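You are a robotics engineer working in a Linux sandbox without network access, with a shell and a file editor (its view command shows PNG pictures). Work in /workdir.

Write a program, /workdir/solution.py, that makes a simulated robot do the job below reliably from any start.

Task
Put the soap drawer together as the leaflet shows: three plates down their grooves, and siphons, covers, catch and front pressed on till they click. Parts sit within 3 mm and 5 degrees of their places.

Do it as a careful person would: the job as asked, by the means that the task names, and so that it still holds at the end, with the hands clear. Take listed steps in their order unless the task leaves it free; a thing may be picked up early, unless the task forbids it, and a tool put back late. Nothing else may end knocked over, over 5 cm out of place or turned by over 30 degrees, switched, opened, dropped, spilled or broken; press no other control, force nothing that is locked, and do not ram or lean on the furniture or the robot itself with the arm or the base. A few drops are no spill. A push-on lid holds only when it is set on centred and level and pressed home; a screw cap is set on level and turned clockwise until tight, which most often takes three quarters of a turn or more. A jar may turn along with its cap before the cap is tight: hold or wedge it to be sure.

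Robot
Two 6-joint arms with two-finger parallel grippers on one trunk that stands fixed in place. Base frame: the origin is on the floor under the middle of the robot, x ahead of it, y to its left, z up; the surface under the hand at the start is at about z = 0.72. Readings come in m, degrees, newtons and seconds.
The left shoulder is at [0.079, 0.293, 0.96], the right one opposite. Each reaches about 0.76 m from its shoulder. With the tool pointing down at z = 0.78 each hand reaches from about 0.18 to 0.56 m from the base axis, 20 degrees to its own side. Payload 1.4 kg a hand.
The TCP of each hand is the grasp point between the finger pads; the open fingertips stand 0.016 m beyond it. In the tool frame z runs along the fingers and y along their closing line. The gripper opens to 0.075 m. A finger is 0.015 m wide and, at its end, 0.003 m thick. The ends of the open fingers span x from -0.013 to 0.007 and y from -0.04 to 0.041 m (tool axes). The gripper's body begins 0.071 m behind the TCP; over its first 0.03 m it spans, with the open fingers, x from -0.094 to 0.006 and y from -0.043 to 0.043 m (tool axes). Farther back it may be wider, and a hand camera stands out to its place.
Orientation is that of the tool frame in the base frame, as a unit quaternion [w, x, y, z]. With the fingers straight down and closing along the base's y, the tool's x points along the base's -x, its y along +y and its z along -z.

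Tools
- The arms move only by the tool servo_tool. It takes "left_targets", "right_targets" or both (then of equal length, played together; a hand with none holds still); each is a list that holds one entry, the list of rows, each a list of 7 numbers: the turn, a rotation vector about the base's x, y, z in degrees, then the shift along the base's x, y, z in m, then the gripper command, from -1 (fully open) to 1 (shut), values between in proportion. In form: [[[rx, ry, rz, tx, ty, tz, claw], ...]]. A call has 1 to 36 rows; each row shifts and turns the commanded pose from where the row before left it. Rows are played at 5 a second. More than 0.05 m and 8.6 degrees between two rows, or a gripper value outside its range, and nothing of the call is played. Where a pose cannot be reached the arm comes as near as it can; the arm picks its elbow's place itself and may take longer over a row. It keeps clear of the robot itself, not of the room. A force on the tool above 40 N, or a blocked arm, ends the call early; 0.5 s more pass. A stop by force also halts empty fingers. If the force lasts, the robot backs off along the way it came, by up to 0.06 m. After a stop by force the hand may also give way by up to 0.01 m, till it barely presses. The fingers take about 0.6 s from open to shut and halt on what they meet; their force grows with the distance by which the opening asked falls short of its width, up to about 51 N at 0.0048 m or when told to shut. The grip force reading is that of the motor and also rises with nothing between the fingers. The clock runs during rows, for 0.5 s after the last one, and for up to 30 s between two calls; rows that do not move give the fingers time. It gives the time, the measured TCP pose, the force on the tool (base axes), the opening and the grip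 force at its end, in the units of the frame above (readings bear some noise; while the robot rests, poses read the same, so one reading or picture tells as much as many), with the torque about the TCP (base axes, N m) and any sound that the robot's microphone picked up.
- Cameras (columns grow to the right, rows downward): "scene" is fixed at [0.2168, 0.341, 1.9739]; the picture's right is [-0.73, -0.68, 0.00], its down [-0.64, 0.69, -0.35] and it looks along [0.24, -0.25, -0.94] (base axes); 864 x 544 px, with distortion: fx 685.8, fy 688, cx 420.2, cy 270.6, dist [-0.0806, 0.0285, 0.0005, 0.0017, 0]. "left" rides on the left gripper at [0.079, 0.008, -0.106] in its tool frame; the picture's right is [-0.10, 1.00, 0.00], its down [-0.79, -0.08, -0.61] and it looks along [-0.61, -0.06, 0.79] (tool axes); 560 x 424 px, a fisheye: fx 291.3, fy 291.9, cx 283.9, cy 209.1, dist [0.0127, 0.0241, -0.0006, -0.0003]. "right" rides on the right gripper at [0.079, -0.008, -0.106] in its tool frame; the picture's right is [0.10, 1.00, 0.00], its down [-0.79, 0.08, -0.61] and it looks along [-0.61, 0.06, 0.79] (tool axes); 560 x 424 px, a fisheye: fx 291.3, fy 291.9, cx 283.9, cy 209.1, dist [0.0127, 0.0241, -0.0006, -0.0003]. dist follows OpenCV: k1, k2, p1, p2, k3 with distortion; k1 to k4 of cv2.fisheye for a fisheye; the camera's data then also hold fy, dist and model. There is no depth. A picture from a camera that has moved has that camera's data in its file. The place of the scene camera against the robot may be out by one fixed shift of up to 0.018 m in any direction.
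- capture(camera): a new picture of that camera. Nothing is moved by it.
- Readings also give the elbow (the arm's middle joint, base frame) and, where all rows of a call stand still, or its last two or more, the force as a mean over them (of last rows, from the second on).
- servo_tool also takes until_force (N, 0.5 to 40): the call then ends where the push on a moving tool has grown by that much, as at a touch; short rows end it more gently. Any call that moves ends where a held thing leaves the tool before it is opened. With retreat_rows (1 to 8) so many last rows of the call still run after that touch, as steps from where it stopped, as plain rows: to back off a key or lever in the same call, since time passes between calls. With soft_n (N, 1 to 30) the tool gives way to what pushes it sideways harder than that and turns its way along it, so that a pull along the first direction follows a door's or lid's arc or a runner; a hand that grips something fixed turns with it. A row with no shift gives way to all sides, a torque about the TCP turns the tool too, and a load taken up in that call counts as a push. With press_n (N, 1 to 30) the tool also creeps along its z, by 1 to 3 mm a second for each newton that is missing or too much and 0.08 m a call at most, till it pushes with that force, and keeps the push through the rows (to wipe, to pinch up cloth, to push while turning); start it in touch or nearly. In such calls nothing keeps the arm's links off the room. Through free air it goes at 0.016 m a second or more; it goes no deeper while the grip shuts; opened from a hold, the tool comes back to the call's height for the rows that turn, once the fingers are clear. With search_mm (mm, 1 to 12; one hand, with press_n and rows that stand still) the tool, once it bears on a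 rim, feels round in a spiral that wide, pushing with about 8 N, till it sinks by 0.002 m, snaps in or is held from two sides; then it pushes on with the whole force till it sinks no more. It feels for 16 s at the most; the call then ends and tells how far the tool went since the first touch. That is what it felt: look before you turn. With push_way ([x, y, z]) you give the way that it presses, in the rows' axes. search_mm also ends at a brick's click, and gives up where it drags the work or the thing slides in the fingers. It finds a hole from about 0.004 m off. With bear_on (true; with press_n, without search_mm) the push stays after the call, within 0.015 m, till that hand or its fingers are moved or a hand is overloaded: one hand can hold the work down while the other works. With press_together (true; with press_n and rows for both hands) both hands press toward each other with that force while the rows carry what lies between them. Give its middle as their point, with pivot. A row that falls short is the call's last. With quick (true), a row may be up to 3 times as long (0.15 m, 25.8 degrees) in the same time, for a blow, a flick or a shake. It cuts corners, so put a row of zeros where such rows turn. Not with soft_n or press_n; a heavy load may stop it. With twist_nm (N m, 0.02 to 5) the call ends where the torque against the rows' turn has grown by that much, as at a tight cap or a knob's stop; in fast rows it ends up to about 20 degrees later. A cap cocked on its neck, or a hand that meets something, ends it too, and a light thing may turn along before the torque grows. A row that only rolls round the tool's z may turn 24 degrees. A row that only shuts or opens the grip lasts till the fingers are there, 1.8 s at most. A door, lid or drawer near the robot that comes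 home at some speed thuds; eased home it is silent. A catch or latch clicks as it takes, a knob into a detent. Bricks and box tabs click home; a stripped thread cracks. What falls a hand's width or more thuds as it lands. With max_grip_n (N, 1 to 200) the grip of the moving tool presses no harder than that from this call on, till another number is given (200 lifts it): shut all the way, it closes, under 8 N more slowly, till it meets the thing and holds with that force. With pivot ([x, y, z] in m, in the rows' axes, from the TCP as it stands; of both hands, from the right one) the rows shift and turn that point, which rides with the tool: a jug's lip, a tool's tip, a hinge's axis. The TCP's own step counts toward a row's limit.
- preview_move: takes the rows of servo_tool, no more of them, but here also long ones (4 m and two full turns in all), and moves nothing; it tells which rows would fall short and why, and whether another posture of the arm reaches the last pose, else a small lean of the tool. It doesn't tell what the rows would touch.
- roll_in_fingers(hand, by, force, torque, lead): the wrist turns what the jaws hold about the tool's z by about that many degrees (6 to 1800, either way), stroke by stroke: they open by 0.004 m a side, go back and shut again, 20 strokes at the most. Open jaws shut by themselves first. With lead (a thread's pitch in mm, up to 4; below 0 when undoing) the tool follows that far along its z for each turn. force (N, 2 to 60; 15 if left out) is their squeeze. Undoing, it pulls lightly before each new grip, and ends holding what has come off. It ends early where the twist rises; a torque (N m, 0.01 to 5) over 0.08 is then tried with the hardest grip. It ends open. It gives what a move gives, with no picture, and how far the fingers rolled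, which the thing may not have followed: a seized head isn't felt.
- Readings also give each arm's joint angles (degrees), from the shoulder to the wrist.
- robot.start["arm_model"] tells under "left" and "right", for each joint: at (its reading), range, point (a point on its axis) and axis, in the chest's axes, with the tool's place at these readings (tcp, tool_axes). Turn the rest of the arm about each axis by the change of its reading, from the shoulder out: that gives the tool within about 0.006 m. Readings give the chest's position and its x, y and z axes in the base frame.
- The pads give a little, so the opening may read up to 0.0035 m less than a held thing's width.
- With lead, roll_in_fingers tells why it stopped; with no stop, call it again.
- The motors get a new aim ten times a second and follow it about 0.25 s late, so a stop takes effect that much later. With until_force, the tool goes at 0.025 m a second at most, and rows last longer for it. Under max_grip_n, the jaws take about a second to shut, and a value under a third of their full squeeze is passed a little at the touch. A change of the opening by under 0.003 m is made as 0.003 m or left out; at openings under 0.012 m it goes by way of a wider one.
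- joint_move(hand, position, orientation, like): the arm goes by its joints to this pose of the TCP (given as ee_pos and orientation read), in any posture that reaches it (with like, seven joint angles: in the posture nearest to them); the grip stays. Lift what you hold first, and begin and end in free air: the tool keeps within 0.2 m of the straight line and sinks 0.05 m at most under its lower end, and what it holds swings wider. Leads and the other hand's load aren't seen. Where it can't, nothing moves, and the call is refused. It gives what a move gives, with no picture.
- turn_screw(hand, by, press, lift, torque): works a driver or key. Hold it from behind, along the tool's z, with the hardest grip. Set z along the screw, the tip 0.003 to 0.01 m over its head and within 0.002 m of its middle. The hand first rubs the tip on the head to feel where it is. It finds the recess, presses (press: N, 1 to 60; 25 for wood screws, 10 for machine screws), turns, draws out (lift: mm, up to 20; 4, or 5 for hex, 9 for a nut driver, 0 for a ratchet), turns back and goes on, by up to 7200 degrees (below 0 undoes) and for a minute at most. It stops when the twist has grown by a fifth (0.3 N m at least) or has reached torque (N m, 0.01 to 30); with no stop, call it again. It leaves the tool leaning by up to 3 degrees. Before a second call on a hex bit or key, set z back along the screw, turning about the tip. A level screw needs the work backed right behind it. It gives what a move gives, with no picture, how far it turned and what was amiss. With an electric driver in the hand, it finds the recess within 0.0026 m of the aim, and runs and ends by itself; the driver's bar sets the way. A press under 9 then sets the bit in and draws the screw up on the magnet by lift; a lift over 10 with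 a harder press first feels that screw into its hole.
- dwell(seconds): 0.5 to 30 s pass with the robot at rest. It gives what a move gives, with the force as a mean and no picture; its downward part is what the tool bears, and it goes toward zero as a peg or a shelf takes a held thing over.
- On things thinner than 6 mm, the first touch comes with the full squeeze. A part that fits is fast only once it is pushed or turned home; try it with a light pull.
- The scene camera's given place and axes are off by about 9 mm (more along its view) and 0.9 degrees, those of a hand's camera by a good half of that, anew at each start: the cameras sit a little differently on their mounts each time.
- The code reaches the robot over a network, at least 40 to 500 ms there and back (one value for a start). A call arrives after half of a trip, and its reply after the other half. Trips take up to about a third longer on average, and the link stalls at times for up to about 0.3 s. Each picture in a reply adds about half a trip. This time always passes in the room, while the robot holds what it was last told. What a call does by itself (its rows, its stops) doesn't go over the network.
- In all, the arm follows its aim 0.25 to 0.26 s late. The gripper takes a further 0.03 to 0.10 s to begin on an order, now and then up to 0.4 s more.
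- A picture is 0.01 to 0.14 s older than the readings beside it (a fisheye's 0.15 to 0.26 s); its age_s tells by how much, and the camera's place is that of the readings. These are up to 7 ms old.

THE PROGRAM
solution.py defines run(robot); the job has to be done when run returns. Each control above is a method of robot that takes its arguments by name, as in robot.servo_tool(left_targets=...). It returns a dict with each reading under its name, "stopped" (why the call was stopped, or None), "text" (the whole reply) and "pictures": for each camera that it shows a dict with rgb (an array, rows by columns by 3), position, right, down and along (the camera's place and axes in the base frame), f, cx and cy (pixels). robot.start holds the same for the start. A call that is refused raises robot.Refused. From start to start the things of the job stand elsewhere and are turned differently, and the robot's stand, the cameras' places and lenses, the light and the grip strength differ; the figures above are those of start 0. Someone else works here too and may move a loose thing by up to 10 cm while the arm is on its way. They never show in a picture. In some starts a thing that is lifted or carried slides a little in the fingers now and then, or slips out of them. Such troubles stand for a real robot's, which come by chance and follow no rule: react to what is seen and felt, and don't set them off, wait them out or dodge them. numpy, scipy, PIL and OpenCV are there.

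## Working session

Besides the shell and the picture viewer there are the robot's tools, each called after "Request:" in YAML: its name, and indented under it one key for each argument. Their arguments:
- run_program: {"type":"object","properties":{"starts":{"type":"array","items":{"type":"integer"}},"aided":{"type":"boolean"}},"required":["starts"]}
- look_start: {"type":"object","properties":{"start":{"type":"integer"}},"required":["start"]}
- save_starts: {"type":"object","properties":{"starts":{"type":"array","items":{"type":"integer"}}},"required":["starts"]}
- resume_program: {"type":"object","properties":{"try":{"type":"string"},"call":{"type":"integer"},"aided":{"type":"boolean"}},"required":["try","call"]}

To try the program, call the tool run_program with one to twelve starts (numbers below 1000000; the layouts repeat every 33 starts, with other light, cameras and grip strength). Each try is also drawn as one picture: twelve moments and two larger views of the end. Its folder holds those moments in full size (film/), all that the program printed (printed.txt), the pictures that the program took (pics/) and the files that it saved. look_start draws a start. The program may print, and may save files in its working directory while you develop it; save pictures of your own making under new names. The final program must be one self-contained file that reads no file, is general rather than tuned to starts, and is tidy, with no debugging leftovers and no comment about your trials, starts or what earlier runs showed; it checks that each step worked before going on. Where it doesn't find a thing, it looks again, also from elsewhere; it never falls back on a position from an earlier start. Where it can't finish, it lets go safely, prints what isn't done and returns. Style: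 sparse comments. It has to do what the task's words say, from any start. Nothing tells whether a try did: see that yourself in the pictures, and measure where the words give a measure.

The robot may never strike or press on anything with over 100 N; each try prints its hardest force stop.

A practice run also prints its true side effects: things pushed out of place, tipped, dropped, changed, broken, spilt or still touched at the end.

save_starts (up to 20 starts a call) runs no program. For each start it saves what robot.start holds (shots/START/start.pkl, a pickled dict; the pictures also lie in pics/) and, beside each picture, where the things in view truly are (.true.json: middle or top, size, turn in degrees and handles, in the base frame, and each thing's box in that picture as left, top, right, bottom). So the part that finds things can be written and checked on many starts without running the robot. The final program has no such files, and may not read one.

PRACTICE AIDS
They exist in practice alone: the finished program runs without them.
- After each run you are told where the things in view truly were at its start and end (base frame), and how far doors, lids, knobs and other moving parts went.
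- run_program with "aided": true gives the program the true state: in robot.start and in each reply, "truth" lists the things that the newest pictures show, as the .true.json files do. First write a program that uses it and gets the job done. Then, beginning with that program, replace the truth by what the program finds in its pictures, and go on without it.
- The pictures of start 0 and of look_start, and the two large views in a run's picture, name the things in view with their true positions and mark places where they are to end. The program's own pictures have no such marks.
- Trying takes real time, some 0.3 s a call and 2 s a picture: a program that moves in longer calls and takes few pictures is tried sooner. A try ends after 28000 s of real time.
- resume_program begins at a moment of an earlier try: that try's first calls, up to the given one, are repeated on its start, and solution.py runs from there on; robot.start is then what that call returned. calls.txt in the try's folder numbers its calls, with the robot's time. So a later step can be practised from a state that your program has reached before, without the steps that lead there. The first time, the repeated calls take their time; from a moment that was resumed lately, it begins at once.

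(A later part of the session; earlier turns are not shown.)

View /workdir/tmp/a.png

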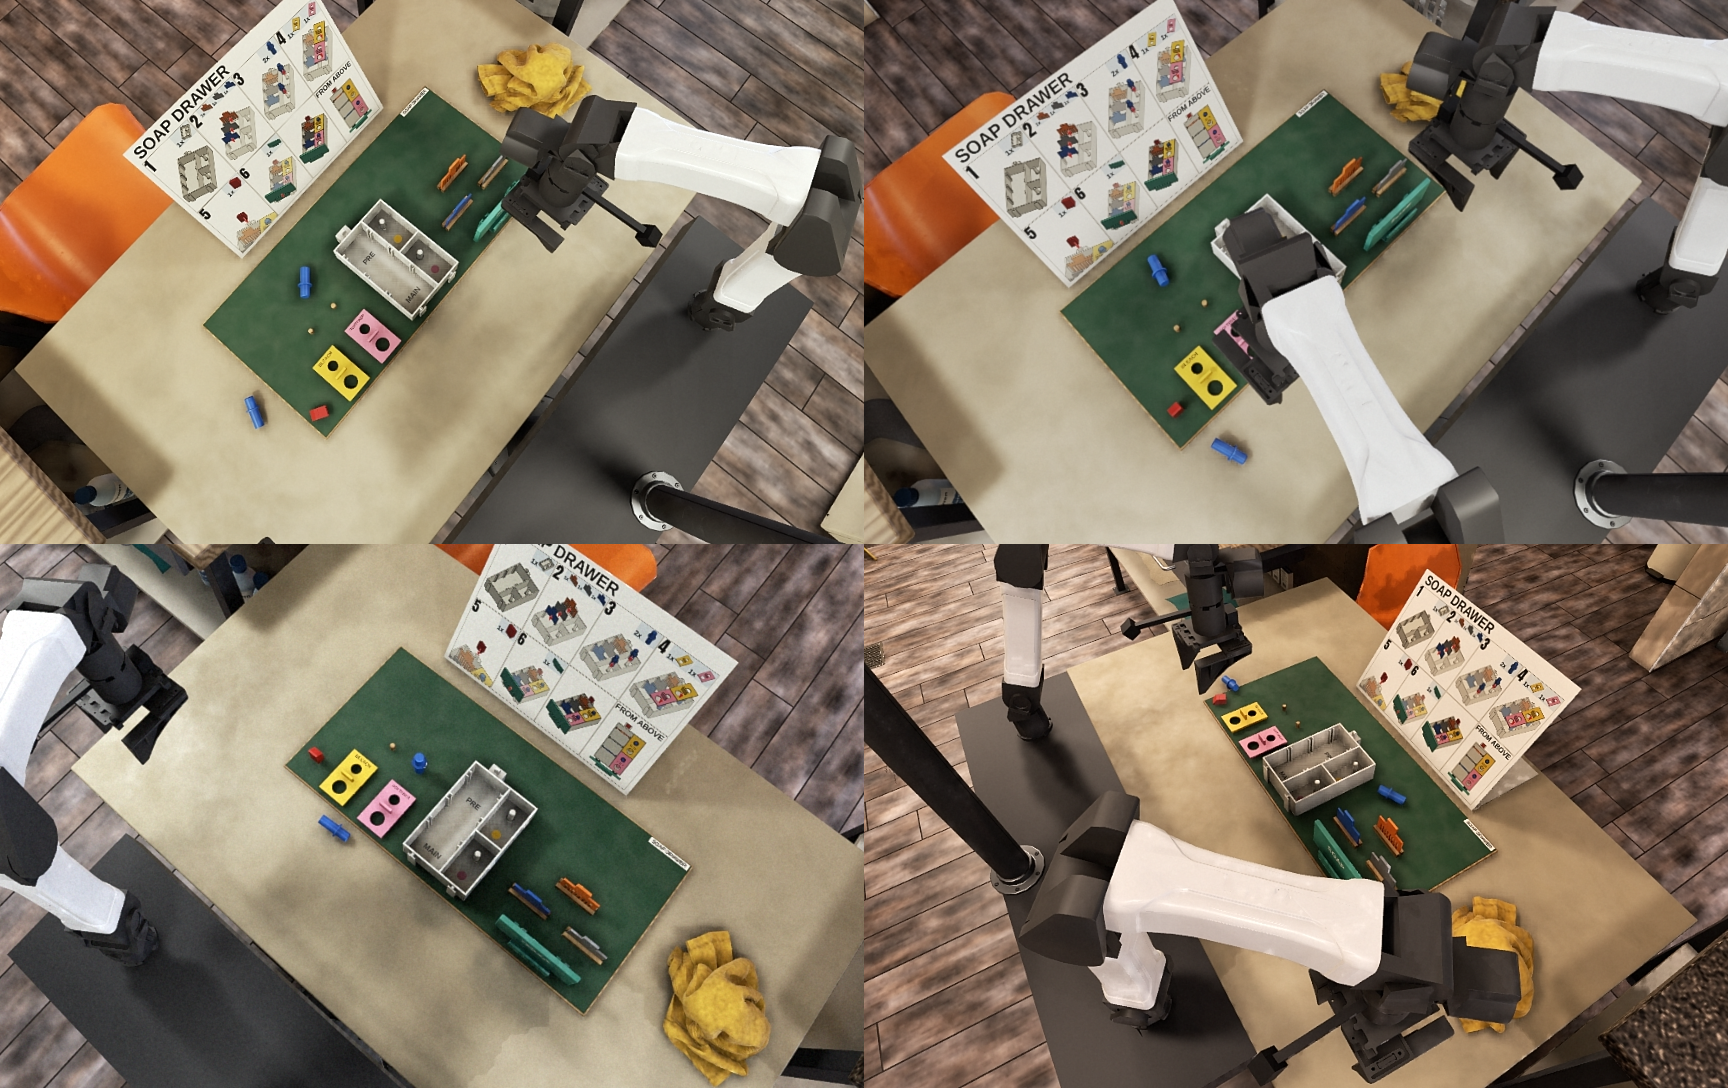

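```bash
cd /workdir && python3 -c "
import pickle,numpy as np
from scipy.spatial.transform import Rotation as Ro
np.set_printoptions(precision=4,suppress=True,linewidth=200)
for s in list(range(0,33,3)):
    st=pickle.load(open(f'shots/{s}/start.pkl','rb'))
    for h in ('left','right'):
        q=st[h+'_orientation'];R=Ro.from_quat(q[1:]+q[:1]).as_matrix();p=np.array(st[h+'_ee_pos'])
        c=st['pictures'][h]
        print(s,h,R.T@(c['position']-p),R.T@c['along'],R.T@c['right'],c['f'],c['fy'],c['cx'],c['cy'],c['dist'])
    c=st['pictures']['scene'];print('   ',c['f'],c['fy'],c['cx'],c['cy'],c['dist'], st['arm_model']['left']['point'][0])
"
python3 -c "
import cv2,numpy as np
ims=[cv2.imread(f'/workdir/shots/{s}/pics/000_{c}.png') for s,c in ((2,'left'),(2,'right'),(7,'left'),(11,'right'),(16,'left'),(12,'right'))]
cv2.imwrite('/workdir/tmp/a.png',np.vstack([np.hstack(ims[:3]),np.hstack(ims[3:])]))
"; which gcc cc g++ clang; python3 -m pip list 2>/dev/null; python3 --version
```

```text
0 left [ 0.0809  0.0086 -0.1055] [-0.6081 -0.0617  0.7915] [-0.098   0.9952  0.0024] 291.3 291.9 283.9 209.1 [ 0.0127  0.0241 -0.0006 -0.0003]
0 right [ 0.0791 -0.0079 -0.1067] [-0.6082  0.0582  0.7917] [0.0966 0.9953 0.0011] 291.3 291.9 283.9 209.1 [ 0.0127  0.0241 -0.0006 -0.0003]
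    685.8 688.0 420.2 270.6 [-0.0806  0.0285  0.0005  0.0017  0.    ] [0.06, 0.3, -0.0409]
3 left [ 0.0809  0.0084 -0.1055] [-0.6083 -0.0588  0.7916] [-0.0958  0.9954  0.0002] 291.3 291.9 283.9 209.1 [ 0.0127  0.0241 -0.0006 -0.0003]
3 right [ 0.079  -0.008  -0.1064] [-0.6094  0.0597  0.7907] [0.0984 0.9952 0.0006] 291.3 291.9 283.9 209.1 [ 0.0127  0.0241 -0.0006 -0.0003]
    662.8 664.9 420.2 270.6 [-0.0806  0.0285  0.0005  0.0017  0.    ] [0.06, 0.3, -0.0409]
6 left [ 0.0811  0.0085 -0.1054] [-0.61   -0.06    0.7902] [-0.098   0.9953 -0.0001] 291.3 291.9 283.9 209.1 [ 0.0127  0.0241 -0.0006 -0.0003]
6 right [ 0.0789 -0.0078 -0.1064] [-0.609   0.0603  0.7908] [0.0988 0.9951 0.0004] 291.3 291.9 283.9 209.1 [ 0.0127  0.0241 -0.0006 -0.0003]
    488.3 489.8 420.2 270.6 [-0.0806  0.0285  0.0005  0.0017  0.    ] [0.06, 0.3, -0.0409]
9 left [ 0.0808  0.0087 -0.1056] [-0.61   -0.0614  0.7901] [-0.1     0.995   0.0002] 291.3 291.9 283.9 209.1 [ 0.0127  0.0241 -0.0006 -0.0003]
9 right [ 0.0791 -0.008  -0.1064] [-0.6101  0.0592  0.7901] [ 0.0961  0.9954 -0.0005] 291.3 291.9 283.9 209.1 [ 0.0127  0.0241 -0.0006 -0.0003]
    584.2 586.0 420.2 270.6 [-0.0806  0.0285  0.0005  0.0017  0.    ] [0.06, 0.3, -0.0409]
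12 left [ 0.081   0.0086 -0.1055] [-0.6092 -0.0585  0.7908] [-0.0972  0.9952 -0.0011] 291.3 291.9 283.9 209.1 [ 0.0127  0.0241 -0.0006 -0.0003]
12 right [ 0.0792 -0.0082 -0.1065] [-0.6092  0.0608  0.7906] [ 0.0982  0.9951 -0.0009] 291.3 291.9 283.9 209.1 [ 0.0127  0.0241 -0.0006 -0.0003]
    645.8 647.8 420.2 270.6 [-0.0806  0.0285  0.0005  0.0017  0.    ] [0.06, 0.3, -0.0409]
15 left [ 0.081   0.0088 -0.1056] [-0.6091 -0.0593  0.7909] [-0.0973  0.9953 -0.0004] 291.3 291.9 283.9 209.1 [ 0.0127  0.0241 -0.0006 -0.0003]
15 right [ 0.0791 -0.0081 -0.1063] [-0.6089  0.0598  0.7911] [0.0992 0.9951 0.001 ] 291.3 291.9 283.9 209.1 [ 0.0127  0.0241 -0.0006 -0.0003]
    685.8 688.0 420.2 270.6 [-0.0806  0.0285  0.0005  0.0017  0.    ] [0.06, 0.3, -0.0409]
18 left [ 0.0808  0.0086 -0.1057] [-0.6087 -0.0576  0.7913] [-0.0964  0.9953 -0.0017] 291.3 291.9 283.9 209.1 [ 0.0127  0.0241 -0.0006 -0.0003]
18 right [ 0.0794 -0.008  -0.1065] [-0.6096  0.0606  0.7904] [ 0.0985  0.9951 -0.0003] 291.3 291.9 283.9 209.1 [ 0.0127  0.0241 -0.0006 -0.0003]
    685.8 688.0 420.2 270.6 [-0.0806  0.0285  0.0005  0.0017  0.    ] [0.06, 0.3, -0.0409]
21 left [ 0.0811  0.0086 -0.1053] [-0.61   -0.0592  0.7902] [-0.0975  0.9953 -0.0007] 291.3 291.9 283.9 209.1 [ 0.0127  0.0241 -0.0006 -0.0003]
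21 right [ 0.0792 -0.0078 -0.1066] [-0.6094  0.0591  0.7907] [0.0976 0.9952 0.0009] 291.3 291.9 283.9 209.1 [ 0.0127  0.0241 -0.0006 -0.0003]
    582.3 584.1 420.2 270.6 [-0.0806  0.0285  0.0005  0.0017  0.    ] [0.06, 0.3, -0.0409]
24 left [ 0.0808  0.0084 -0.1052] [-0.6083 -0.0596  0.7916] [-0.0952  0.9955  0.0018] 291.3 291.9 283.9 209.1 [ 0.0127  0.0241 -0.0006 -0.0003]
24 right [ 0.0789 -0.0077 -0.1065] [-0.6077  0.0599  0.7919] [0.0991 0.9951 0.0007] 291.3 291.9 283.9 209.1 [ 0.0127  0.0241 -0.0006 -0.0003]
    540.6 542.3 420.2 270.6 [-0.0806  0.0285  0.0005  0.0017  0.    ] [0.06, 0.3, -0.0409]
27 left [ 0.081   0.0083 -0.1054] [-0.6096 -0.057   0.7906] [-0.0959  0.9954 -0.0021] 291.3 291.9 283.9 209.1 [ 0.0127  0.0241 -0.0006 -0.0003]
27 right [ 0.0791 -0.0079 -0.1063] [-0.6099  0.0597  0.7903] [0.0977 0.9952 0.0003] 291.3 291.9 283.9 209.1 [ 0.0127  0.0241 -0.0006 -0.0003]
    549.8 551.5 420.2 270.6 [-0.0806  0.0285  0.0005  0.0017  0.    ] [0.06, 0.3, -0.0409]
30 left [ 0.0809  0.0086 -0.1054] [-0.6086 -0.0602  0.7912] [-0.0977  0.9952  0.0005] 291.3 291.9 283.9 209.1 [ 0.0127  0.0241 -0.0006 -0.0003]
30 right [ 0.0791 -0.0084 -0.1066] [-0.6092  0.0604  0.7907] [0.0992 0.9951 0.0002] 291.3 291.9 283.9 209.1 [ 0.0127  0.0241 -0.0006 -0.0003]
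    544.9 546.6 420.2 270.6 [-0.0806  0.0285  0.0005  0.0017  0.    ] [0.06, 0.3, -0.0409]
Python 3.13.15which: no gcc in (/usr/local/sbin:/usr/local/bin:/usr/sbin:/usr/bin:/sbin:/bin)
which: no cc in (/usr/local/sbin:/usr/local/bin:/usr/sbin:/usr/bin:/sbin:/bin)
which: no g++ in (/usr/local/sbin:/usr/local/bin:/usr/sbin:/usr/bin:/sbin:/bin)
which: no clang in (/usr/local/sbin:/usr/local/bin:/usr/sbin:/usr/bin:/sbin:/bin)
```

View /workdir/tmp/a.png

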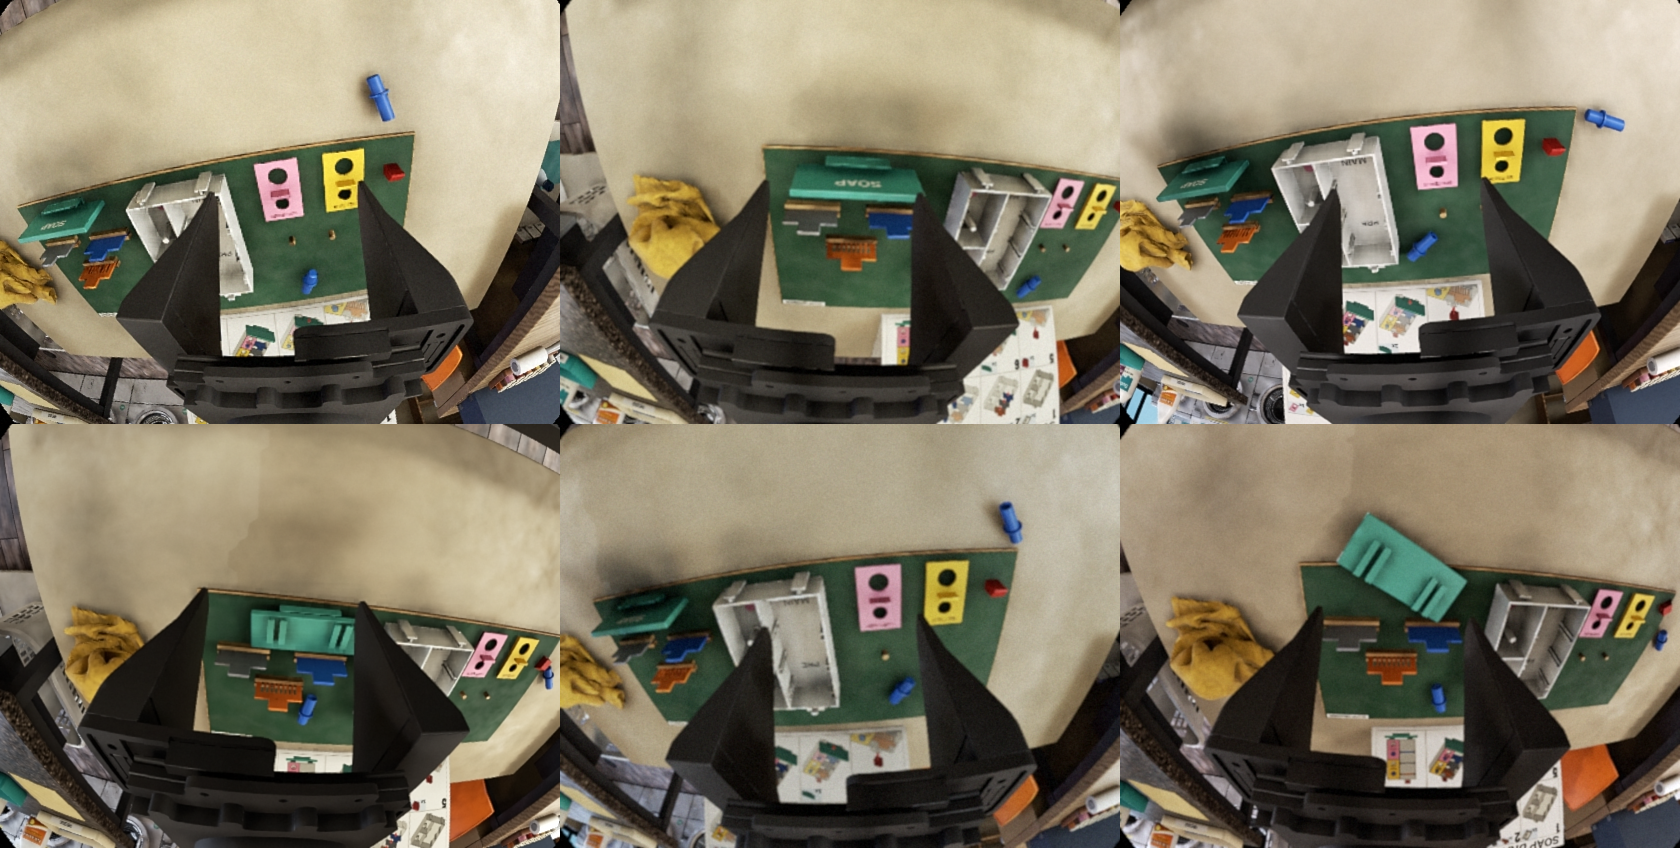

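```bash
mkdir -p /workdir/src /workdir/exp /workdir/tools && cd /workdir && cat > src/a_geom.py <<'EOF'
import itertools

import cv2
import numpy as np
from scipy.spatial.transform import Rotation

EX, EY, EZ = np.eye(3)


def unit(v):
    v = np.asarray(v, float)
    return v / np.maximum(np.linalg.norm(v, axis=-1, keepdims=True), 1e-12)


def rot(axis, degrees):
    return Rotation.from_rotvec(np.multiply.outer(np.radians(degrees), unit(axis))).as_matrix()


def exp_rot(v):
    return Rotation.from_rotvec(v).as_matrix()


def log_rot(R):
    return Rotation.from_matrix(R).as_rotvec()


def pose(R=np.eye(3), p=(0, 0, 0)):
    R, p = np.asarray(R, float), np.asarray(p, float)
    T = np.zeros(np.broadcast_shapes(R.shape[:-2], p.shape[:-1]) + (4, 4))
    T[..., :3, :3], T[..., :3, 3], T[..., 3, 3] = R, p, 1
    return T


def inv(T):
    Rt = np.swapaxes(T[..., :3, :3], -1, -2)
    return pose(Rt, -(Rt @ T[..., :3, 3:])[..., 0])


def apply(T, points):
    """Points (n, 3) or (3,) through one pose or a stack of poses."""
    points = np.asarray(points, float)
    if points.ndim == 1:
        return T[..., :3, :3] @ points + T[..., :3, 3]
    return points @ np.swapaxes(T[..., :3, :3], -1, -2) + T[..., None, :3, 3]


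def shifted(T, by):
    return pose(T[..., :3, :3], T[..., :3, 3] + by)


def gap(A, B):
    """Distance (m) and angle (degrees) between poses."""
    trace = np.einsum('...ij,...ij->...', A[..., :3, :3], B[..., :3, :3])
    return np.linalg.norm(A[..., :3, 3] - B[..., :3, 3], axis=-1), np.degrees(np.arccos(np.clip((trace - 1) / 2, -1, 1)))


def blend(A, B, s):
    turn = log_rot(B[:3, :3] @ A[:3, :3].T)
    return pose(exp_rot(np.multiply.outer(s, turn)) @ A[:3, :3], A[:3, 3] + np.multiply.outer(s, B[:3, 3] - A[:3, 3]))


def wrap(degrees):
    return (degrees + 180) % 360 - 180
EOF
cat > src/b_kin.py <<'EOF'
class Kinematics:
    """Closed-form kinematics of one arm: a turning base, three parallel hinges and a two-axis wrist."""

    def __init__(self, model, chest):
        keep = [0, 1, 3, 4, 5, 6]
        self.at = np.array(model['at'])[keep]
        self.range = np.array(model['range'])[keep]
        self.point = np.array(model['point'])[keep] + chest
        self.axis = unit(np.array(model['axis'])[keep])
        self.tool = pose(Rotation.from_matrix(np.array(model['tool_axes']).T).as_matrix(), np.array(model['tcp']) + chest)
        P, A = self.point, self.axis
        wrist = P[4] + A[4] * ((P[5] - P[4]) @ A[4])
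        self.wrist = apply(inv(self.tool), wrist)
        self.shoulder = np.linalg.norm((P[1] - P[0])[:2]), P[1][2]
        self.links = [np.linalg.norm(b - a) for a, b in ((P[1], P[2]), (P[2], P[3]), (P[3], wrist))]
        self.zero = self._angles(self.tool)[0]
        self.sign = np.sign(wrap(self._angles(self.forward(self.at + 1))[0] - self.zero))

    def forward(self, q):
        T = np.eye(4)
        for point, axis, turn in zip(self.point, self.axis, q - self.at):
            R = rot(axis, turn)
            T = T @ pose(R, point - R @ point)
        return T @ self.tool

    def _angles(self, T):
        upper, fore, short = self.links
        x, z = T[..., :3, 0], T[..., :3, 2]
        wrist = apply(T, self.wrist)
        out = unit((wrist - self.point[0]) * [1, 1, 0])
        side = np.cross(EZ, out)
        dot = lambda a, b: (a * b).sum(-1)
        link = unit(z - side * dot(z, side)[..., None])
        hinge = wrist - short * link
        r, h = dot(hinge - self.point[0], out) - self.shoulder[0], hinge[..., 2] - self.shoulder[1]
        d = np.hypot(r, h)
        lift = np.arctan2(h, r) + np.arccos(np.clip((upper ** 2 + d ** 2 - fore ** 2) / (2 * upper * d), -1, 1))
        bend = np.arccos(np.clip((d ** 2 - upper ** 2 - fore ** 2) / (2 * upper * fore), -1, 1))
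        pitch = np.arctan2(dot(link, out), -link[..., 2])
        pin = np.cross(side, link)
        angles = np.stack([np.arctan2(out[..., 1], out[..., 0]), lift, bend, pitch - lift + bend,
                           np.arcsin(np.clip(dot(z, side), -1, 1)), np.arctan2(dot(np.cross(pin, x), z), dot(pin, x))], -1)
        elbow = (self.point[0] * [1, 1, 0] + out * (self.shoulder[0] + upper * np.cos(lift))[..., None]
                 + EZ * (self.shoulder[1] + upper * np.sin(lift))[..., None])
        return np.degrees(angles), upper + fore - d, np.stack([elbow, hinge, wrist], -2)

    def solve(self, T):
        """Joint angles, room to the nearest limit (degrees, below 0 if out of reach) and the arm's bends."""
        angles, slack, bends = self._angles(T)
        middle = self.range.mean(1)
        q = middle + wrap(self.at + self.sign * (angles - self.zero) - middle)
        room = np.minimum(q - self.range[:, 0], self.range[:, 1] - q).min(-1)
        return q, np.minimum(room, np.where(slack > 0, angles[..., 2] - 18, 1000 * slack - 18)), bends
EOF
cat > tools/load.py <<'EOF'
import glob,os
def load(upto='z'):
    g={}
    for f in sorted(glob.glob('/workdir/src/*.py')):
        if os.path.basename(f)[0]<=upto:
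            exec(compile(open(f).read(),f,'exec'),g)
    g.pop('__builtins__')
    return g
EOF
cat > tmp/t1.py <<'EOF'
import sys,pickle; sys.path.insert(0,'/workdir/tools')
from load import load; globals().update(load())
np.set_printoptions(precision=3,suppress=True,linewidth=200)
st=pickle.load(open('shots/3/start.pkl','rb'))
K={h:Kinematics(st['arm_model'][h],np.array([0,0,.96])) for h in ('left','right')}
for h in K:
    k=K[h];print(k.links,k.wrist,k.shoulder,k.sign,k.zero,k.at)
    for s in (0,1,7,31):
        s2=pickle.load(open(f'shots/{s}/start.pkl','rb'))
        q=np.array(s2[h+'_joint angles'])[[0,1,3,4,5,6]]
        T=k.forward(q);print(T[:3,3]-s2[h+'_ee_pos'],k.solve(T)[0]-q,k.solve(T)[1])
DOWN=np.diag([-1.,1,-1])
for name,p in (('comb',(0.62,0.08,0.785)),('comb_far',(0.67,-0.02,0.785)),('catch_far',(0.70,-0.03,0.77)),('catch_.1',(0.65,0.12,0.77)),('gate',(.5,.08,.785)),('front',(.43,.05,.785))):
    for h in K:
        pit=np.arange(0,61,10)
        T=pose(rot(EY,-pit)@DOWN,p)
        print(name,h,K[h].solve(T)[1], K[h].solve(shifted(T,[0,0,.06]))[1])
EOF
python3 tmp/t1.py
```

```text
Traceback (most recent call last):
  File "/workdir/tmp/t1.py", line 5, in <module>
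    K={h:Kinematics(st['arm_model'][h],np.array([0,0,.96])) for h in ('left','right')}
         ~~~~~~~~~~^^^^^^^^^^^^^^^^^^^^^^^^^^^^^^^^^^^^^^^^
  File "/workdir/src/b_kin.py", line 16, in __init__
    self.zero = self._angles(self.tool)[0]
                ~~~~~~~~~~~~^^^^^^^^^^^
  File "/workdir/src/b_kin.py", line 33, in _angles
    link = unit(z - side * dot(z, side)[..., None])
                           ~~~^^^^^^^^^
  File "/workdir/src/b_kin.py", line 32, in <lambda>
    dot = lambda a, b: (a * b).sum(-1)
                       ~~~~~~~~~~~^^^^
KeyError: '__builtins__'
```

```bash
cd /workdir && cat > tools/load.py <<'EOF'
import glob,os
def load(g,upto='z'):
    for f in sorted(glob.glob('/workdir/src/*.py')):
        if os.path.basename(f)[0]<=upto:
            exec(compile(open(f).read(),f,'exec'),g)
    g['np'].set_printoptions(precision=4,suppress=True,linewidth=200)
EOF
sed -i 's/globals().update(load())/load(globals())/' tmp/t1.py; python3 tmp/t1.py
```

```text
[np.float64(0.2640388039663866), np.float64(0.25232488977506756), np.float64(0.07397041625104511)] [-0.044 -0.    -0.166] (np.float64(0.019972981750354665), np.float64(0.96)) [-1. -1.  1. -1.  1. -1.] [34.965 85.447 82.45  -2.755  0.376 34.914] [-34.97   4.57  96.17  79.01  90.38 -34.92]
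[-0. -0.  0.] [ 0.002 -0.004  0.009 -0.005 -0.     0.002] 15.005148788298868
[0. 0. 0.] [ 0.    -0.001  0.001 -0.    -0.     0.   ] 9.500252344214971
[ 0.  0. -0.] [ 0.001 -0.004  0.011 -0.006 -0.     0.001] 13.506499456278107
[-0.  0. -0.] [ 0.003 -0.005  0.01  -0.005 -0.     0.003] 8.305042586644504
[np.float64(0.2640085225897075), np.float64(0.2523012683281636), np.float64(0.07404248576373276)] [-0.044  0.    -0.166] (np.float64(0.019981241202688092), np.float64(0.96)) [ 1. -1.  1. -1. -1.  1.] [-31.863  84.757  79.505  -5.047  -0.452 -31.646] [-31.87   5.26  93.25  81.28  90.45 -31.65]
[-0. -0. -0.] [-0.005  0.01  -0.011  0.001 -0.001 -0.005] 16.499112042176534
[-0. -0. -0.] [-0.003  0.008 -0.009  0.001 -0.001 -0.003] 16.999384092132203
[ 0.  0. -0.] [-0.     0.001 -0.001  0.    -0.    -0.   ] 7.599858751541035
[ 0.  0. -0.] [-0.001 -0.003  0.008 -0.005  0.    -0.001] 13.104715698176705
comb left [-127.838  -88.854  -49.252    2.121   30.431   46.455   57.527] [-136.896  -98.918  -59.708  -20.147   25.449   43.8     56.655]
comb right [-198.404 -163.41  -128.15   -93.398  -60.076  -29.359    9.833] [-206.568 -172.387 -137.398 -102.272  -67.805  -35.025    7.388]
comb_far left [-212.705 -175.417 -137.692 -100.453  -64.826  -32.23     8.276] [-220.694 -184.214 -146.748 -109.112  -72.299  -37.582    6.067]
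comb_far right [-196.225 -158.012 -119.286  -81.033  -44.462    0.761   24.525] [-204.414 -167.048 -128.606  -89.952  -52.155   -9.499   23.189]
catch_far left [-242.764 -205.176 -167.286 -130.059  -94.659  -62.531  -35.496] [-249.23  -212.339 -174.607 -136.895 -100.246  -65.985  -35.829]
catch_far right [-218.853 -179.966 -140.684 -102.063  -65.391  -32.257    8.164] [-225.545 -187.4   -148.296 -109.173  -71.183  -35.779    7.97 ]
catch_.1 left [-142.64  -102.44   -61.711  -21.603   24.104   41.774   53.316] [-150.105 -110.8    -70.336  -29.711   19.798   39.977   53.31 ]
catch_.1 right [-243.947 -209.294 -174.539 -140.449 -107.931  -78.121  -52.559] [-250.414 -216.44  -181.844 -147.303 -113.617  -81.802  -53.281]
gate left [-12.52   26.25   44.956  59.473  68.689  61.818  51.819] [-28.37   18.31   39.2    54.828  67.853  63.452  55.036]
gate right [-100.673  -68.529  -36.4      7.868   29.252   42.923   46.378] [-110.149  -78.996  -47.263   -6.613   23.754   39.709   46.378]
front left [29.299 44.708 59.2   70.244 60.959 52.46  45.606] [18.714 34.121 48.288 62.254 63.533 55.228 46.92 ]
front right [-27.945  14.775  33.713  47.311  58.242  50.711  43.034] [-38.707   3.45   26.938  42.086  54.179  50.711  43.034]
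```

```bash
cd /workdir && cat > tools/build.py <<'EOF'
"""build.py [upto letter] [extra file]: concatenates src into solution.py"""
import sys,glob,os
upto=sys.argv[1] if len(sys.argv)>1 else 'z'
parts=[open(f).read().strip('\n') for f in sorted(glob.glob('/workdir/src/*.py')) if os.path.basename(f)[0]<=upto]
parts+=[open(f).read().strip('\n') for f in sys.argv[2:]]
open('/workdir/solution.py','w').write('\n\n\n'.join(parts)+'\n')
compile(open('/workdir/solution.py').read(),'solution.py','exec')
EOF
cat > exp/e1.py <<'EOF'
import pickle,os
def read(r,h):
    q=r[h+'_orientation'];return pose(Rotation.from_quat(list(q[1:])+[q[0]]).as_matrix(),r[h+'_ee_pos'])
def campose(c): return pose(Rotation.from_matrix(np.stack([c['right'],c['down'],c['along']],1)).as_matrix(),c['position'])
DOWN=np.diag([-1.,1,-1])
HP=np.array([[x,y,.016] for x in(-.013,.007) for y in (-.041,.041)]+[[x,y,-.071] for x in(-.094,.006) for y in (-.06,.06)]+[[.079+a,b,-.106+c] for a in (-.025,.03) for b in (-.03,.03) for c in (-.03,.02)])
def run(robot):
    print(os.getcwd(),os.listdir('.'),os.path.exists('/workdir/src'))
    st=robot.start
    K={h:Kinematics(st['arm_model'][h],np.array([0,0,.96])) for h in ('left','right')}
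    C={h:inv(read(st,h))@campose(st['pictures'][h]) for h in K}
    rng=np.random.default_rng(0)
    log=[]
    def view(h,target,dirn,dist,floor):
        n=40000
        R=rot(EZ,rng.uniform(-180,180,n))@rot(EY,rng.uniform(0,75,n))
        R=R@rot(EZ,rng.uniform(-180,180,n))@DOWN
        cp=np.array(target)+unit(unit(dirn)+rng.normal(0,.15,(n,3)))*(dist*rng.uniform(1,1.8,(n,1)))
        T=pose(R,cp-R@C[h][:3,3])
        pc=apply(inv(T@C[h]),np.array(target));d=np.linalg.norm(pc,axis=1);u=pc/d[:,None]
        ok=(K[h].solve(T)[1]>6)&(apply(T,HP)[...,2].min(1)>floor)&(u@unit([0,-.33,1])>.975)
        cost=np.linalg.norm(cp-(np.array(target)+unit(dirn)*dist),axis=1)+1e3*~ok
        i=cost.argmin()
        if not ok[i]: print('no view',target,dirn);return
        q=Rotation.from_matrix(T[i,:3,:3]).as_quat()
        try: r=robot.joint_move(hand=h,position=T[i,:3,3].tolist(),orientation=[q[3],q[0],q[1],q[2]])
        except robot.Refused as e: print('refused',e);return
        if not log: print(r.keys(),r['text'])
        r=robot.capture(camera=h)
        if not log: print(r.keys(),r['text'])
        print(len(log),h,target,dirn,round(cost[i],3),r.get('clock'),gap(read(r,h),T[i]) if h+'_ee_pos' in r else None)
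        log.append((h,T[i],r))
    def home(h):
        robot.joint_move(hand=h,position=[.27,.46 if h=='left' else -.46,.96],orientation=[0,0,1,0])
    home('left');home('right')
    D=[(-.2,0,1),(-1,0,.8),(-.5,1,.8),(-.5,-1,.8),(.5,0.3,1)]
    for t,fl in (((.45,.05,.76),.83),((.54,.05,.76),.83),((.63,.07,.76),.83),((.477,.23,.74),.81),((.47,.342,.74),.80),((.393,.23,.734),.80),((.57,.19,.75),.83)):
        for d in D: view('left',t,d,.12,fl)
    view('left',(.85,.05,.85),(-1,.2,.4),.2,.84)
    home('left')
    for t,fl in (((.444,-.155,.76),.84),((.53,-.155,.76),.84),((.45,.05,.76),.84),((.55,.02,.76),.84)):
        for d in D[:4]+[(.5,-.3,1)]: view('right',t,d,.12,fl)
    home('right')
    r=robot.servo_tool(left_targets=[[[0,0,0,0,0,-.01,0]]*3])
    print(r.keys(),r['text'],r['pictures'].keys())
    pickle.dump(log,open('log.pkl','wb'))
EOF
python3 tools/build.py b exp/e1.py
```

```text
(no output)
```

Request:
run_program:
  starts: [3]
  aided: true

```text
start 3: the program ran to its end; ended at 81 s after 93 calls; force stops 0; side effects: none; picture: runs/003_start3/film.png
truly, at the start (base frame, m): blue liquid gate middle [0.507, -0.1, 0.76], turned -90.0 degrees; grey divider middle [0.507, -0.212, 0.76], turned -90.0 degrees; orange lint comb middle [0.565, -0.155, 0.76], turned -90.0 degrees; blue siphon cap middle [0.57, 0.19, 0.756], turned -90.0 degrees; pink well cover middle [0.477, 0.185, 0.74], turned -90.0 degrees; blue siphon cap middle [0.393, 0.23, 0.734], turned -127.0 degrees; yellow well cover middle [0.477, 0.273, 0.74], turned -90.0 degrees; red stop catch middle [0.47, 0.342, 0.743], turned -90.0 degrees; teal drawer front middle [0.444, -0.155, 0.762], turned -90.0 degrees; yellow t-shirt middle [0.566, -0.432,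 0.752], its own corners (two of the hem, then the upper outer ends) [[0.57, -0.511, 0.721], [0.562, -0.439, 0.721], [0.664, -0.383, 0.721], [0.489, -0.487, 0.721]], the middle of its top edge [0.588, -0.348, 0.725], 20% lying open
truly, at the end (base frame, m): blue liquid gate middle [0.507, -0.1, 0.76], turned -90.0 degrees; grey divider middle [0.507, -0.212, 0.76], turned -90.0 degrees; orange lint comb middle [0.565, -0.155, 0.76], turned -90.0 degrees; blue siphon cap middle [0.57, 0.19, 0.756], turned -90.0 degrees; pink well cover middle [0.477, 0.185, 0.74], turned -90.0 degrees; blue siphon cap middle [0.393, 0.23, 0.734], turned -127.0 degrees; yellow well cover middle [0.477, 0.273, 0.74], turned -90.0 degrees; red stop catch middle [0.47, 0.342, 0.743], turned -90.0 degrees; teal drawer front middle [0.444, -0.155, 0.762], turned -90.0 degrees; yellow t-shirt middle [0.566, -0.432, 0.752], its own corners (two of the hem, then the upper outer ends) [[0.57, -0.511, 0.721], [0.562, -0.439, 0.721], [0.664, -0.383, 0.721], [0.489, -0.487, 0.721]], the middle of its top edge [0.588, -0.348, 0.725], 20% lying open
0.75) (-0.5, 1, 0.8) 0.088 None None
no view (0.57, 0.19, 0.75) (-0.5, -1, 0.8)
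no view (0.57, 0.19, 0.75) (0.5, 0.3, 1)
29 left (0.85, 0.05, 0.85) (-1, 0.2, 0.4) 0.029 None None
30 right (0.444, -0.155, 0.76) (-0.2, 0, 1) 0.085 None None
31 right (0.444, -0.155, 0.76) (-1, 0, 0.8) 0.087 None None
no view (0.444, -0.155, 0.76) (-0.5, 1, 0.8)
32 right (0.444, -0.155, 0.76) (-0.5, -1, 0.8) 0.09 None None
33 right (0.444, -0.155, 0.76) (0.5, -0.3, 1) 0.089 None None
34 right (0.53, -0.155, 0.76) (-0.2, 0, 1) 0.088 None None
35 right (0.53, -0.155, 0.76) (-1, 0, 0.8) 0.083 None None
36 right (0.53, -0.155, 0.76) (-0.5, 1, 0.8) 0.095 None None
37 right (0.53, -0.155, 0.76) (-0.5, -1, 0.8) 0.097 None None
38 right (0.53, -0.155, 0.76) (0.5, -0.3, 1) 0.091 None None
39 right (0.45, 0.05, 0.76) (-0.2, 0, 1) 0.094 None None
40 right (0.45, 0.05, 0.76) (-1, 0, 0.8) 0.094 None None
no view (0.45, 0.05, 0.76) (-0.5, 1, 0.8)
41 right (0.45, 0.05, 0.76) (-0.5, -1, 0.8) 0.088 None None
no view (0.45, 0.05, 0.76) (0.5, -0.3, 1)
no view (0.55, 0.02, 0.76) (-0.2, 0, 1)
42 right (0.55, 0.02, 0.76) (-1, 0, 0.8) 0.08 None None
no view (0.55, 0.02, 0.76) (-0.5, 1, 0.8)
43 right (0.55, 0.02, 0.76) (-0.5, -1, 0.8) 0.096 None None
no view (0.55, 0.02, 0.76) (0.5, -0.3, 1)
dict_keys(['stopped', 'text', 'clock', 'left_ee_pos', 'left_orientation', 'left_contact_force', 'left_moment', 'left_grip_width', 'left_grasp_force', 'left_joint angles', 'left_elbow', 'right_ee_pos', 'right_orientation', 'right_contact_force', 'right_moment', 'right_grip_width', 'right_grasp_force', 'right_joint angles', 'right_elbow', "left joints allow a turn about the tool's z of", 'chest position', 'chest axes', 'truth', 'pictures']) clock: 80.8
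left_ee_pos: [0.27, 0.4604, 0.9297]
left_orientation: [0.0, -0.001, 1.0, 0.002]
left_contact_force: [-0.4, 0.4, 0.9]
left_moment: [-0.01, 0.04, 0.0]
left_grip_width: 0.038
left_grasp_force: 0.1
left_joint angles: [-32.2, 7.2, 0.0, 108.4, 64.3, 90.2, -32.1]
left_elbow: [0.1049, 0.328, 1.2218]
right_ee_pos: [0.2695, -0.4602, 0.959]
right_orientation: [-0.004, 0.002, 1.0, 0.001]
right_contact_force: [-0.6, 0.8, -1.9]
right_moment: [0.01, 0.0, 0.0]
right_grip_width: 0.075
right_grasp_force: 0.0
right_joint angles: [-32.3, 6.6, 0.0, 102.4, 71.3, 90.1, -32.1]
right_elbow: [0.1033, -0.3267, 1.2219]
left joints allow a turn about the tool's z of: [80.0, -160.0]
chest position: [0.0002, -0.0, 0.96]
chest axes: [[1.0, 0.0, 0.0], [0.0, 1.0, 0.0], [0.0, 0.0, 1.0]] dict_keys([])
```

```bash
cd /workdir; ls runs/003_start3 runs/003_start3/pics | head -30; head -c 2500 runs/003_start3/printed.txt; head -5 runs/003_start3/calls.txt
cat > tools/mont.py <<'EOF'
import sys,cv2,numpy as np
def mont(ims,cols,out='/workdir/tmp/a.png',labels=None):
    h=max(i.shape[0] for i in ims);w=max(i.shape[1] for i in ims)
    rows=(len(ims)+cols-1)//cols
    M=np.zeros((rows*h,cols*w,3),np.uint8)
    for k,i in enumerate(ims):
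        y,x=k//cols*h,k%cols*w
        M[y:y+i.shape[0],x:x+i.shape[1]]=i
        if labels: cv2.putText(M,str(labels[k]),(x+4,y+16),0,.55,(255,0,255),2)
    cv2.imwrite(out,M)
if __name__=='__main__':
    fs=sys.argv[2:]
    mont([cv2.imread(f) for f in fs],int(sys.argv[1]),labels=[f.split('/')[-1] for f in fs])
EOF
python3 tools/mont.py 3 $(ls runs/003_start3/pics/*.png | sed -n 4,15p)
```

```text
runs/003_start3:
calls.txt
film
film.png
log.pkl
pics
printed.txt
solution.py

runs/003_start3/pics:
000_left.json
000_left.png
000_right.json
000_right.png
000_scene.json
000_scene.png
004_left.json
004_left.png
007_left.json
007_left.png
009_left.json
009_left.png
011_left.json
011_left.png
014_left.json
014_left.png
016_left.json
016_left.png
018_left.json
018_left.png
/workdir/runs/003_start3 ['.link', 'solution.py', 'printed.txt', 'pics'] True
dict_keys(['stopped', 'text', 'clock', 'left_ee_pos', 'left_orientation', 'left_contact_force', 'left_moment', 'left_grip_width', 'left_grasp_force', 'left_joint angles', 'left_elbow', 'right_ee_pos', 'right_orientation', 'right_contact_force', 'right_moment', 'right_grip_width', 'right_grasp_force', 'right_joint angles', 'right_elbow', 'chest position', 'chest axes', 'truth', 'pictures']) clock: 3.3
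left_ee_pos: [0.4896, 0.091, 0.8458]
left_orientation: [-0.012, -0.33, 0.944, -0.007]
left_contact_force: [-4.9, 1.3, -2.1]
left_moment: [0.01, -0.04, -0.01]
left_grip_width: 0.075
left_grasp_force: 0.1
left_joint angles: [20.8, 59.8, 0.0, 45.7, 75.0, 88.5, 59.3]
left_elbow: [0.292, 0.2119, 1.0929]
right_ee_pos: [0.2698, -0.4598, 0.9598]
right_orientation: [-0.001, 0.0, 1.0, 0.0]
right_contact_force: [1.6, -0.2, 0.9]
right_moment: [0.0, 0.01, -0.04]
right_grip_width: 0.075
right_grasp_force: 0.1
right_joint angles: [-32.2, 6.3, 0.0, 102.5, 71.3, 90.0, -32.2]
right_elbow: [0.102, -0.3258, 1.2219]
chest position: [0.0002, -0.0, 0.96]
chest axes: [[1.0, -0.0002, 0.0], [0.0002, 1.0, 0.0], [0.0, 0.0, 1.0]]
dict_keys(['stopped', 'text', 'taken', 'truth', 'pictures']) taken
0 left (0.45, 0.05, 0.76) (-0.2, 0, 1) 0.077 None None
1 left (0.45, 0.05, 0.76) (-1, 0, 0.8) 0.063 None None
2 left (0.45, 0.05, 0.76) (-0.5, 1, 0.8) 0.074 None None
3 left (0.45, 0.05, 0.76) (-0.5, -1, 0.8) 0.085 None None
4 left (0.45, 0.05, 0.76) (0.5, 0.3, 1) 0.064 None None
5 left (0.54, 0.05, 0.76) (-0.2, 0, 1) 0.082 None None
6 left (0.54, 0.05, 0.76) (-1, 0, 0.8) 0.066 None None
7 left (0.54, 0.05, 0.76) (-0.5, 1, 0.8) 0.079 None None
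no view (0.54, 0.05, 0.76) (-0.5, -1, 0.8)
8 left (0.54, 0.05, 0.76) (0.5, 0.3, 1) 0.092 None None
no view (0.63, 0.07, 0.76) (-0.2, 0, 1)
9 left (0.63, 0.07, 0.76) (-1, 0, 0.8) 0.077 None None
10 left (0.63, 0.07, 0.76) (-0.5, 1, 0.8) 0.07 None None
no view (0.63, 0.07, 0.76) (-0.5, -1, 0.8)
no view (0.63, 0.07, 0.76) (0.5, 0.3, 1)
11 left (0.477, 0.23, 0.74) (-0.2, 0, 1) 0.078 None None
12 left (0.477, 0.23, 0.74) (-1, 0, 0.8) 0.08 None None
13 left (0.477, 0.23, 0.74) (-0.5, 1, 0.8) 0.066 None None
14 left (0.477, 0.23, 0.74) (-0.5, -1, 0.8) 0.074 None None
15 left (0.477, 0.23, 0.74) (0.5, 0.3, 1) 0.086 None None
16 left (0.47, 0.342, 0.74) (-0.2, 0, 1) 0.069 None None
17 left (0.47, 0.342, 0.74) (-1, 0, 0.8) 0.071 None None
18 left (0.47, 0.342, 0.74) (-0.5, 1, 0.8) 0.068 None1 0.8 s joint_move
2 1.8 s joint_move
3 3.3 s joint_move
4 3.4 s capture
5 5.1 s joint_move
```

View /workdir/tmp/a.png

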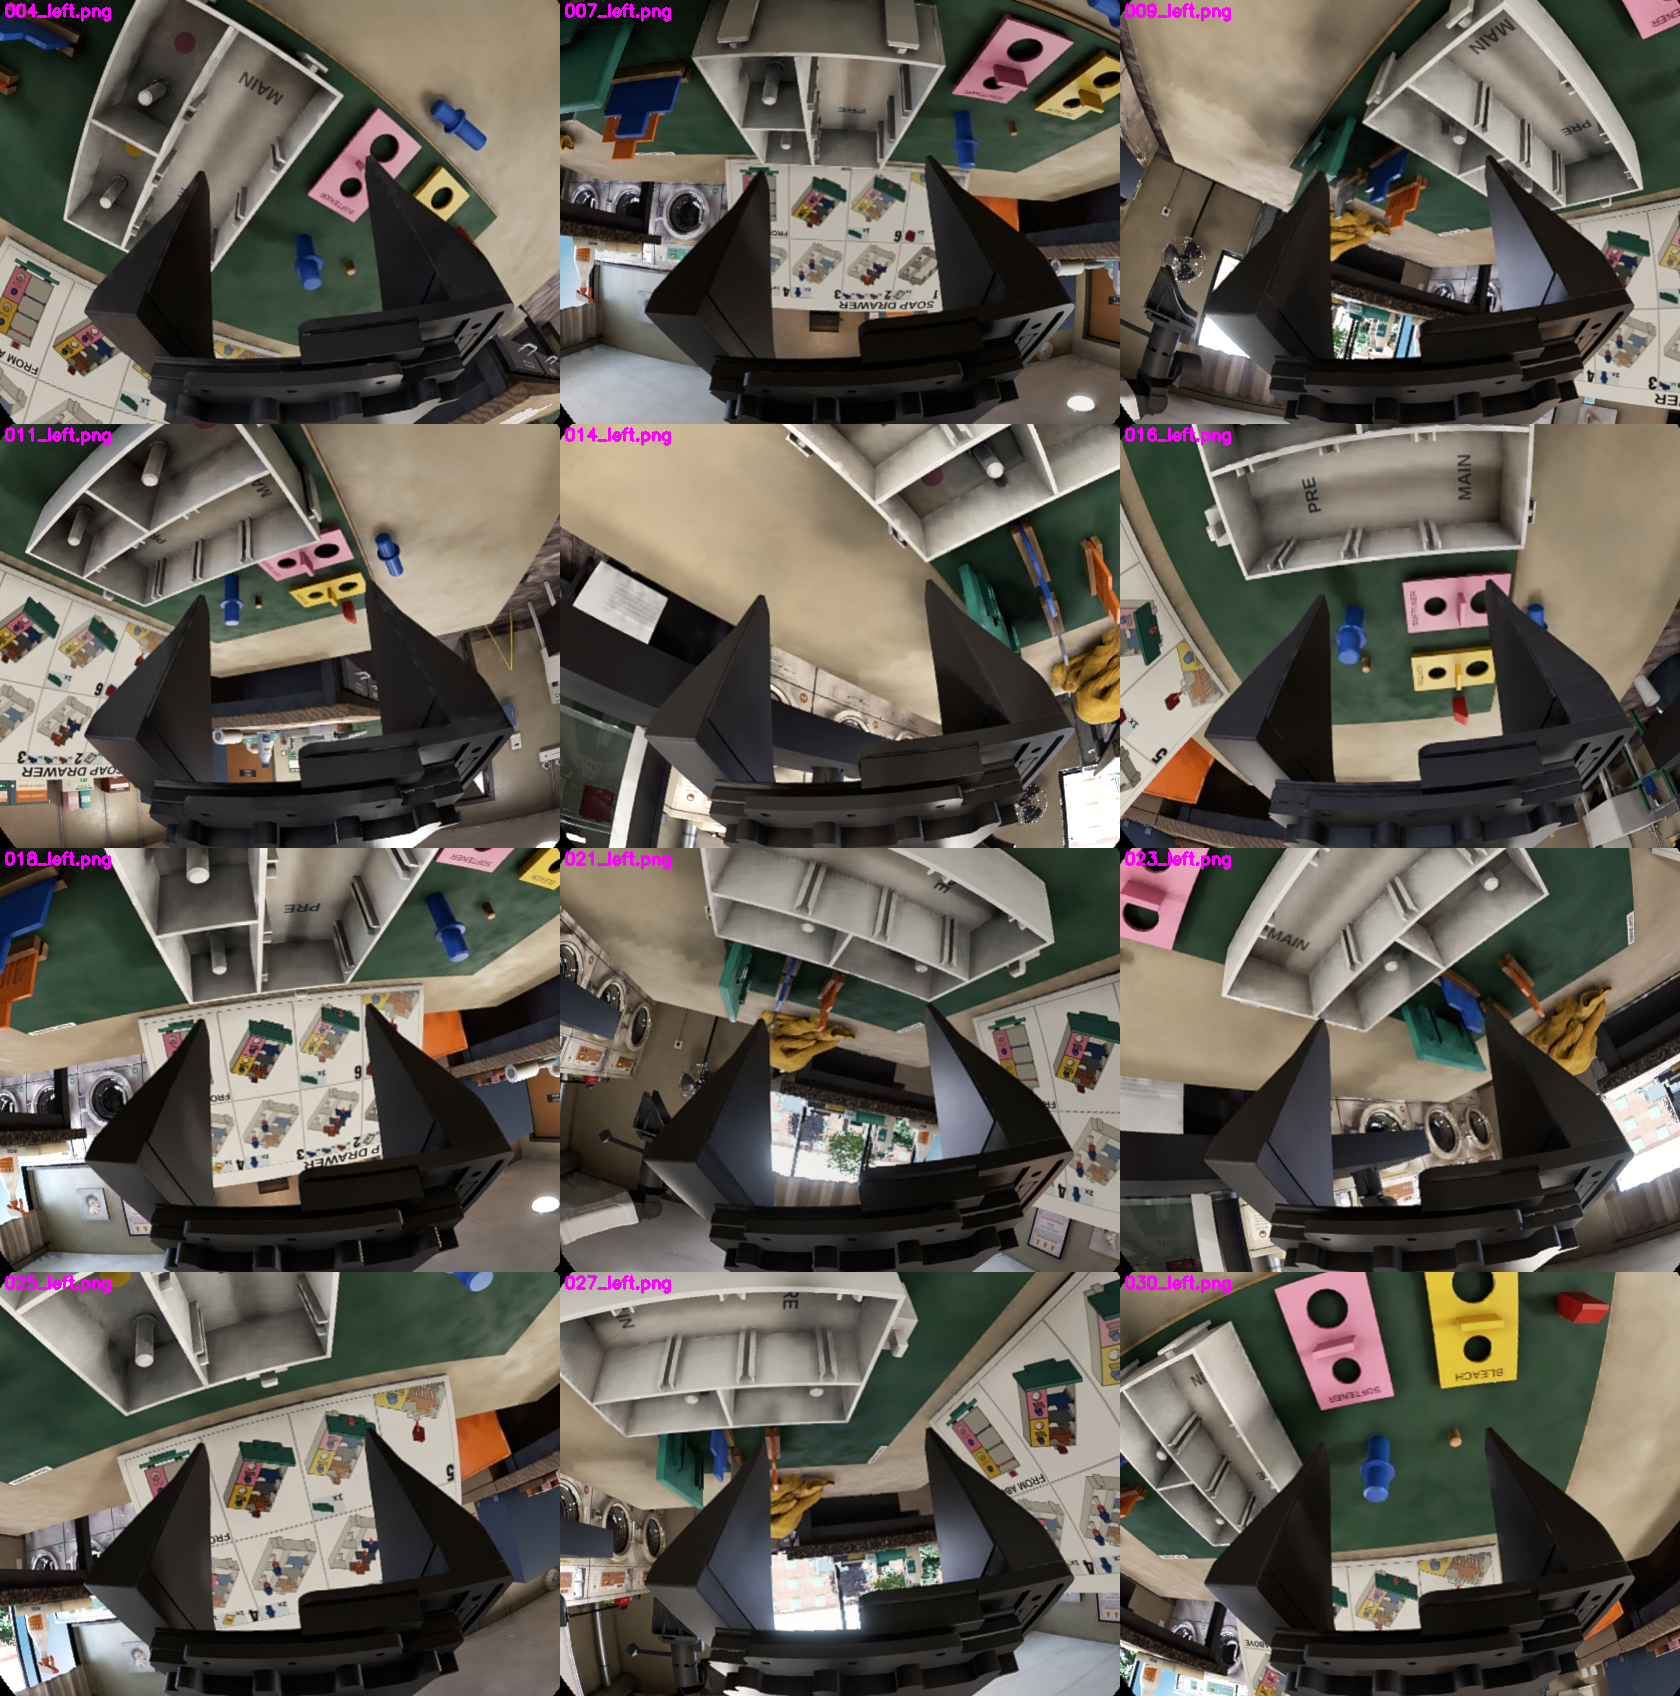

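```bash
cd /workdir && cat > tmp/t2.py <<'EOF'
import sys,glob,cv2; sys.path.insert(0,'tools')
from mont import mont
fs=sorted(glob.glob('runs/003_start3/pics/*.png'))[15:]
print(len(fs))
mont([cv2.imread(f)[:260] for f in fs[:18]],3,labels=[f.split('/')[-1] for f in fs])
mont([cv2.imread(f)[:260] for f in fs[18:]],3,out='tmp/b.png',labels=[f.split('/')[-1] for f in fs[18:]])
EOF
python3 tmp/t2.py
```

```text
32
```

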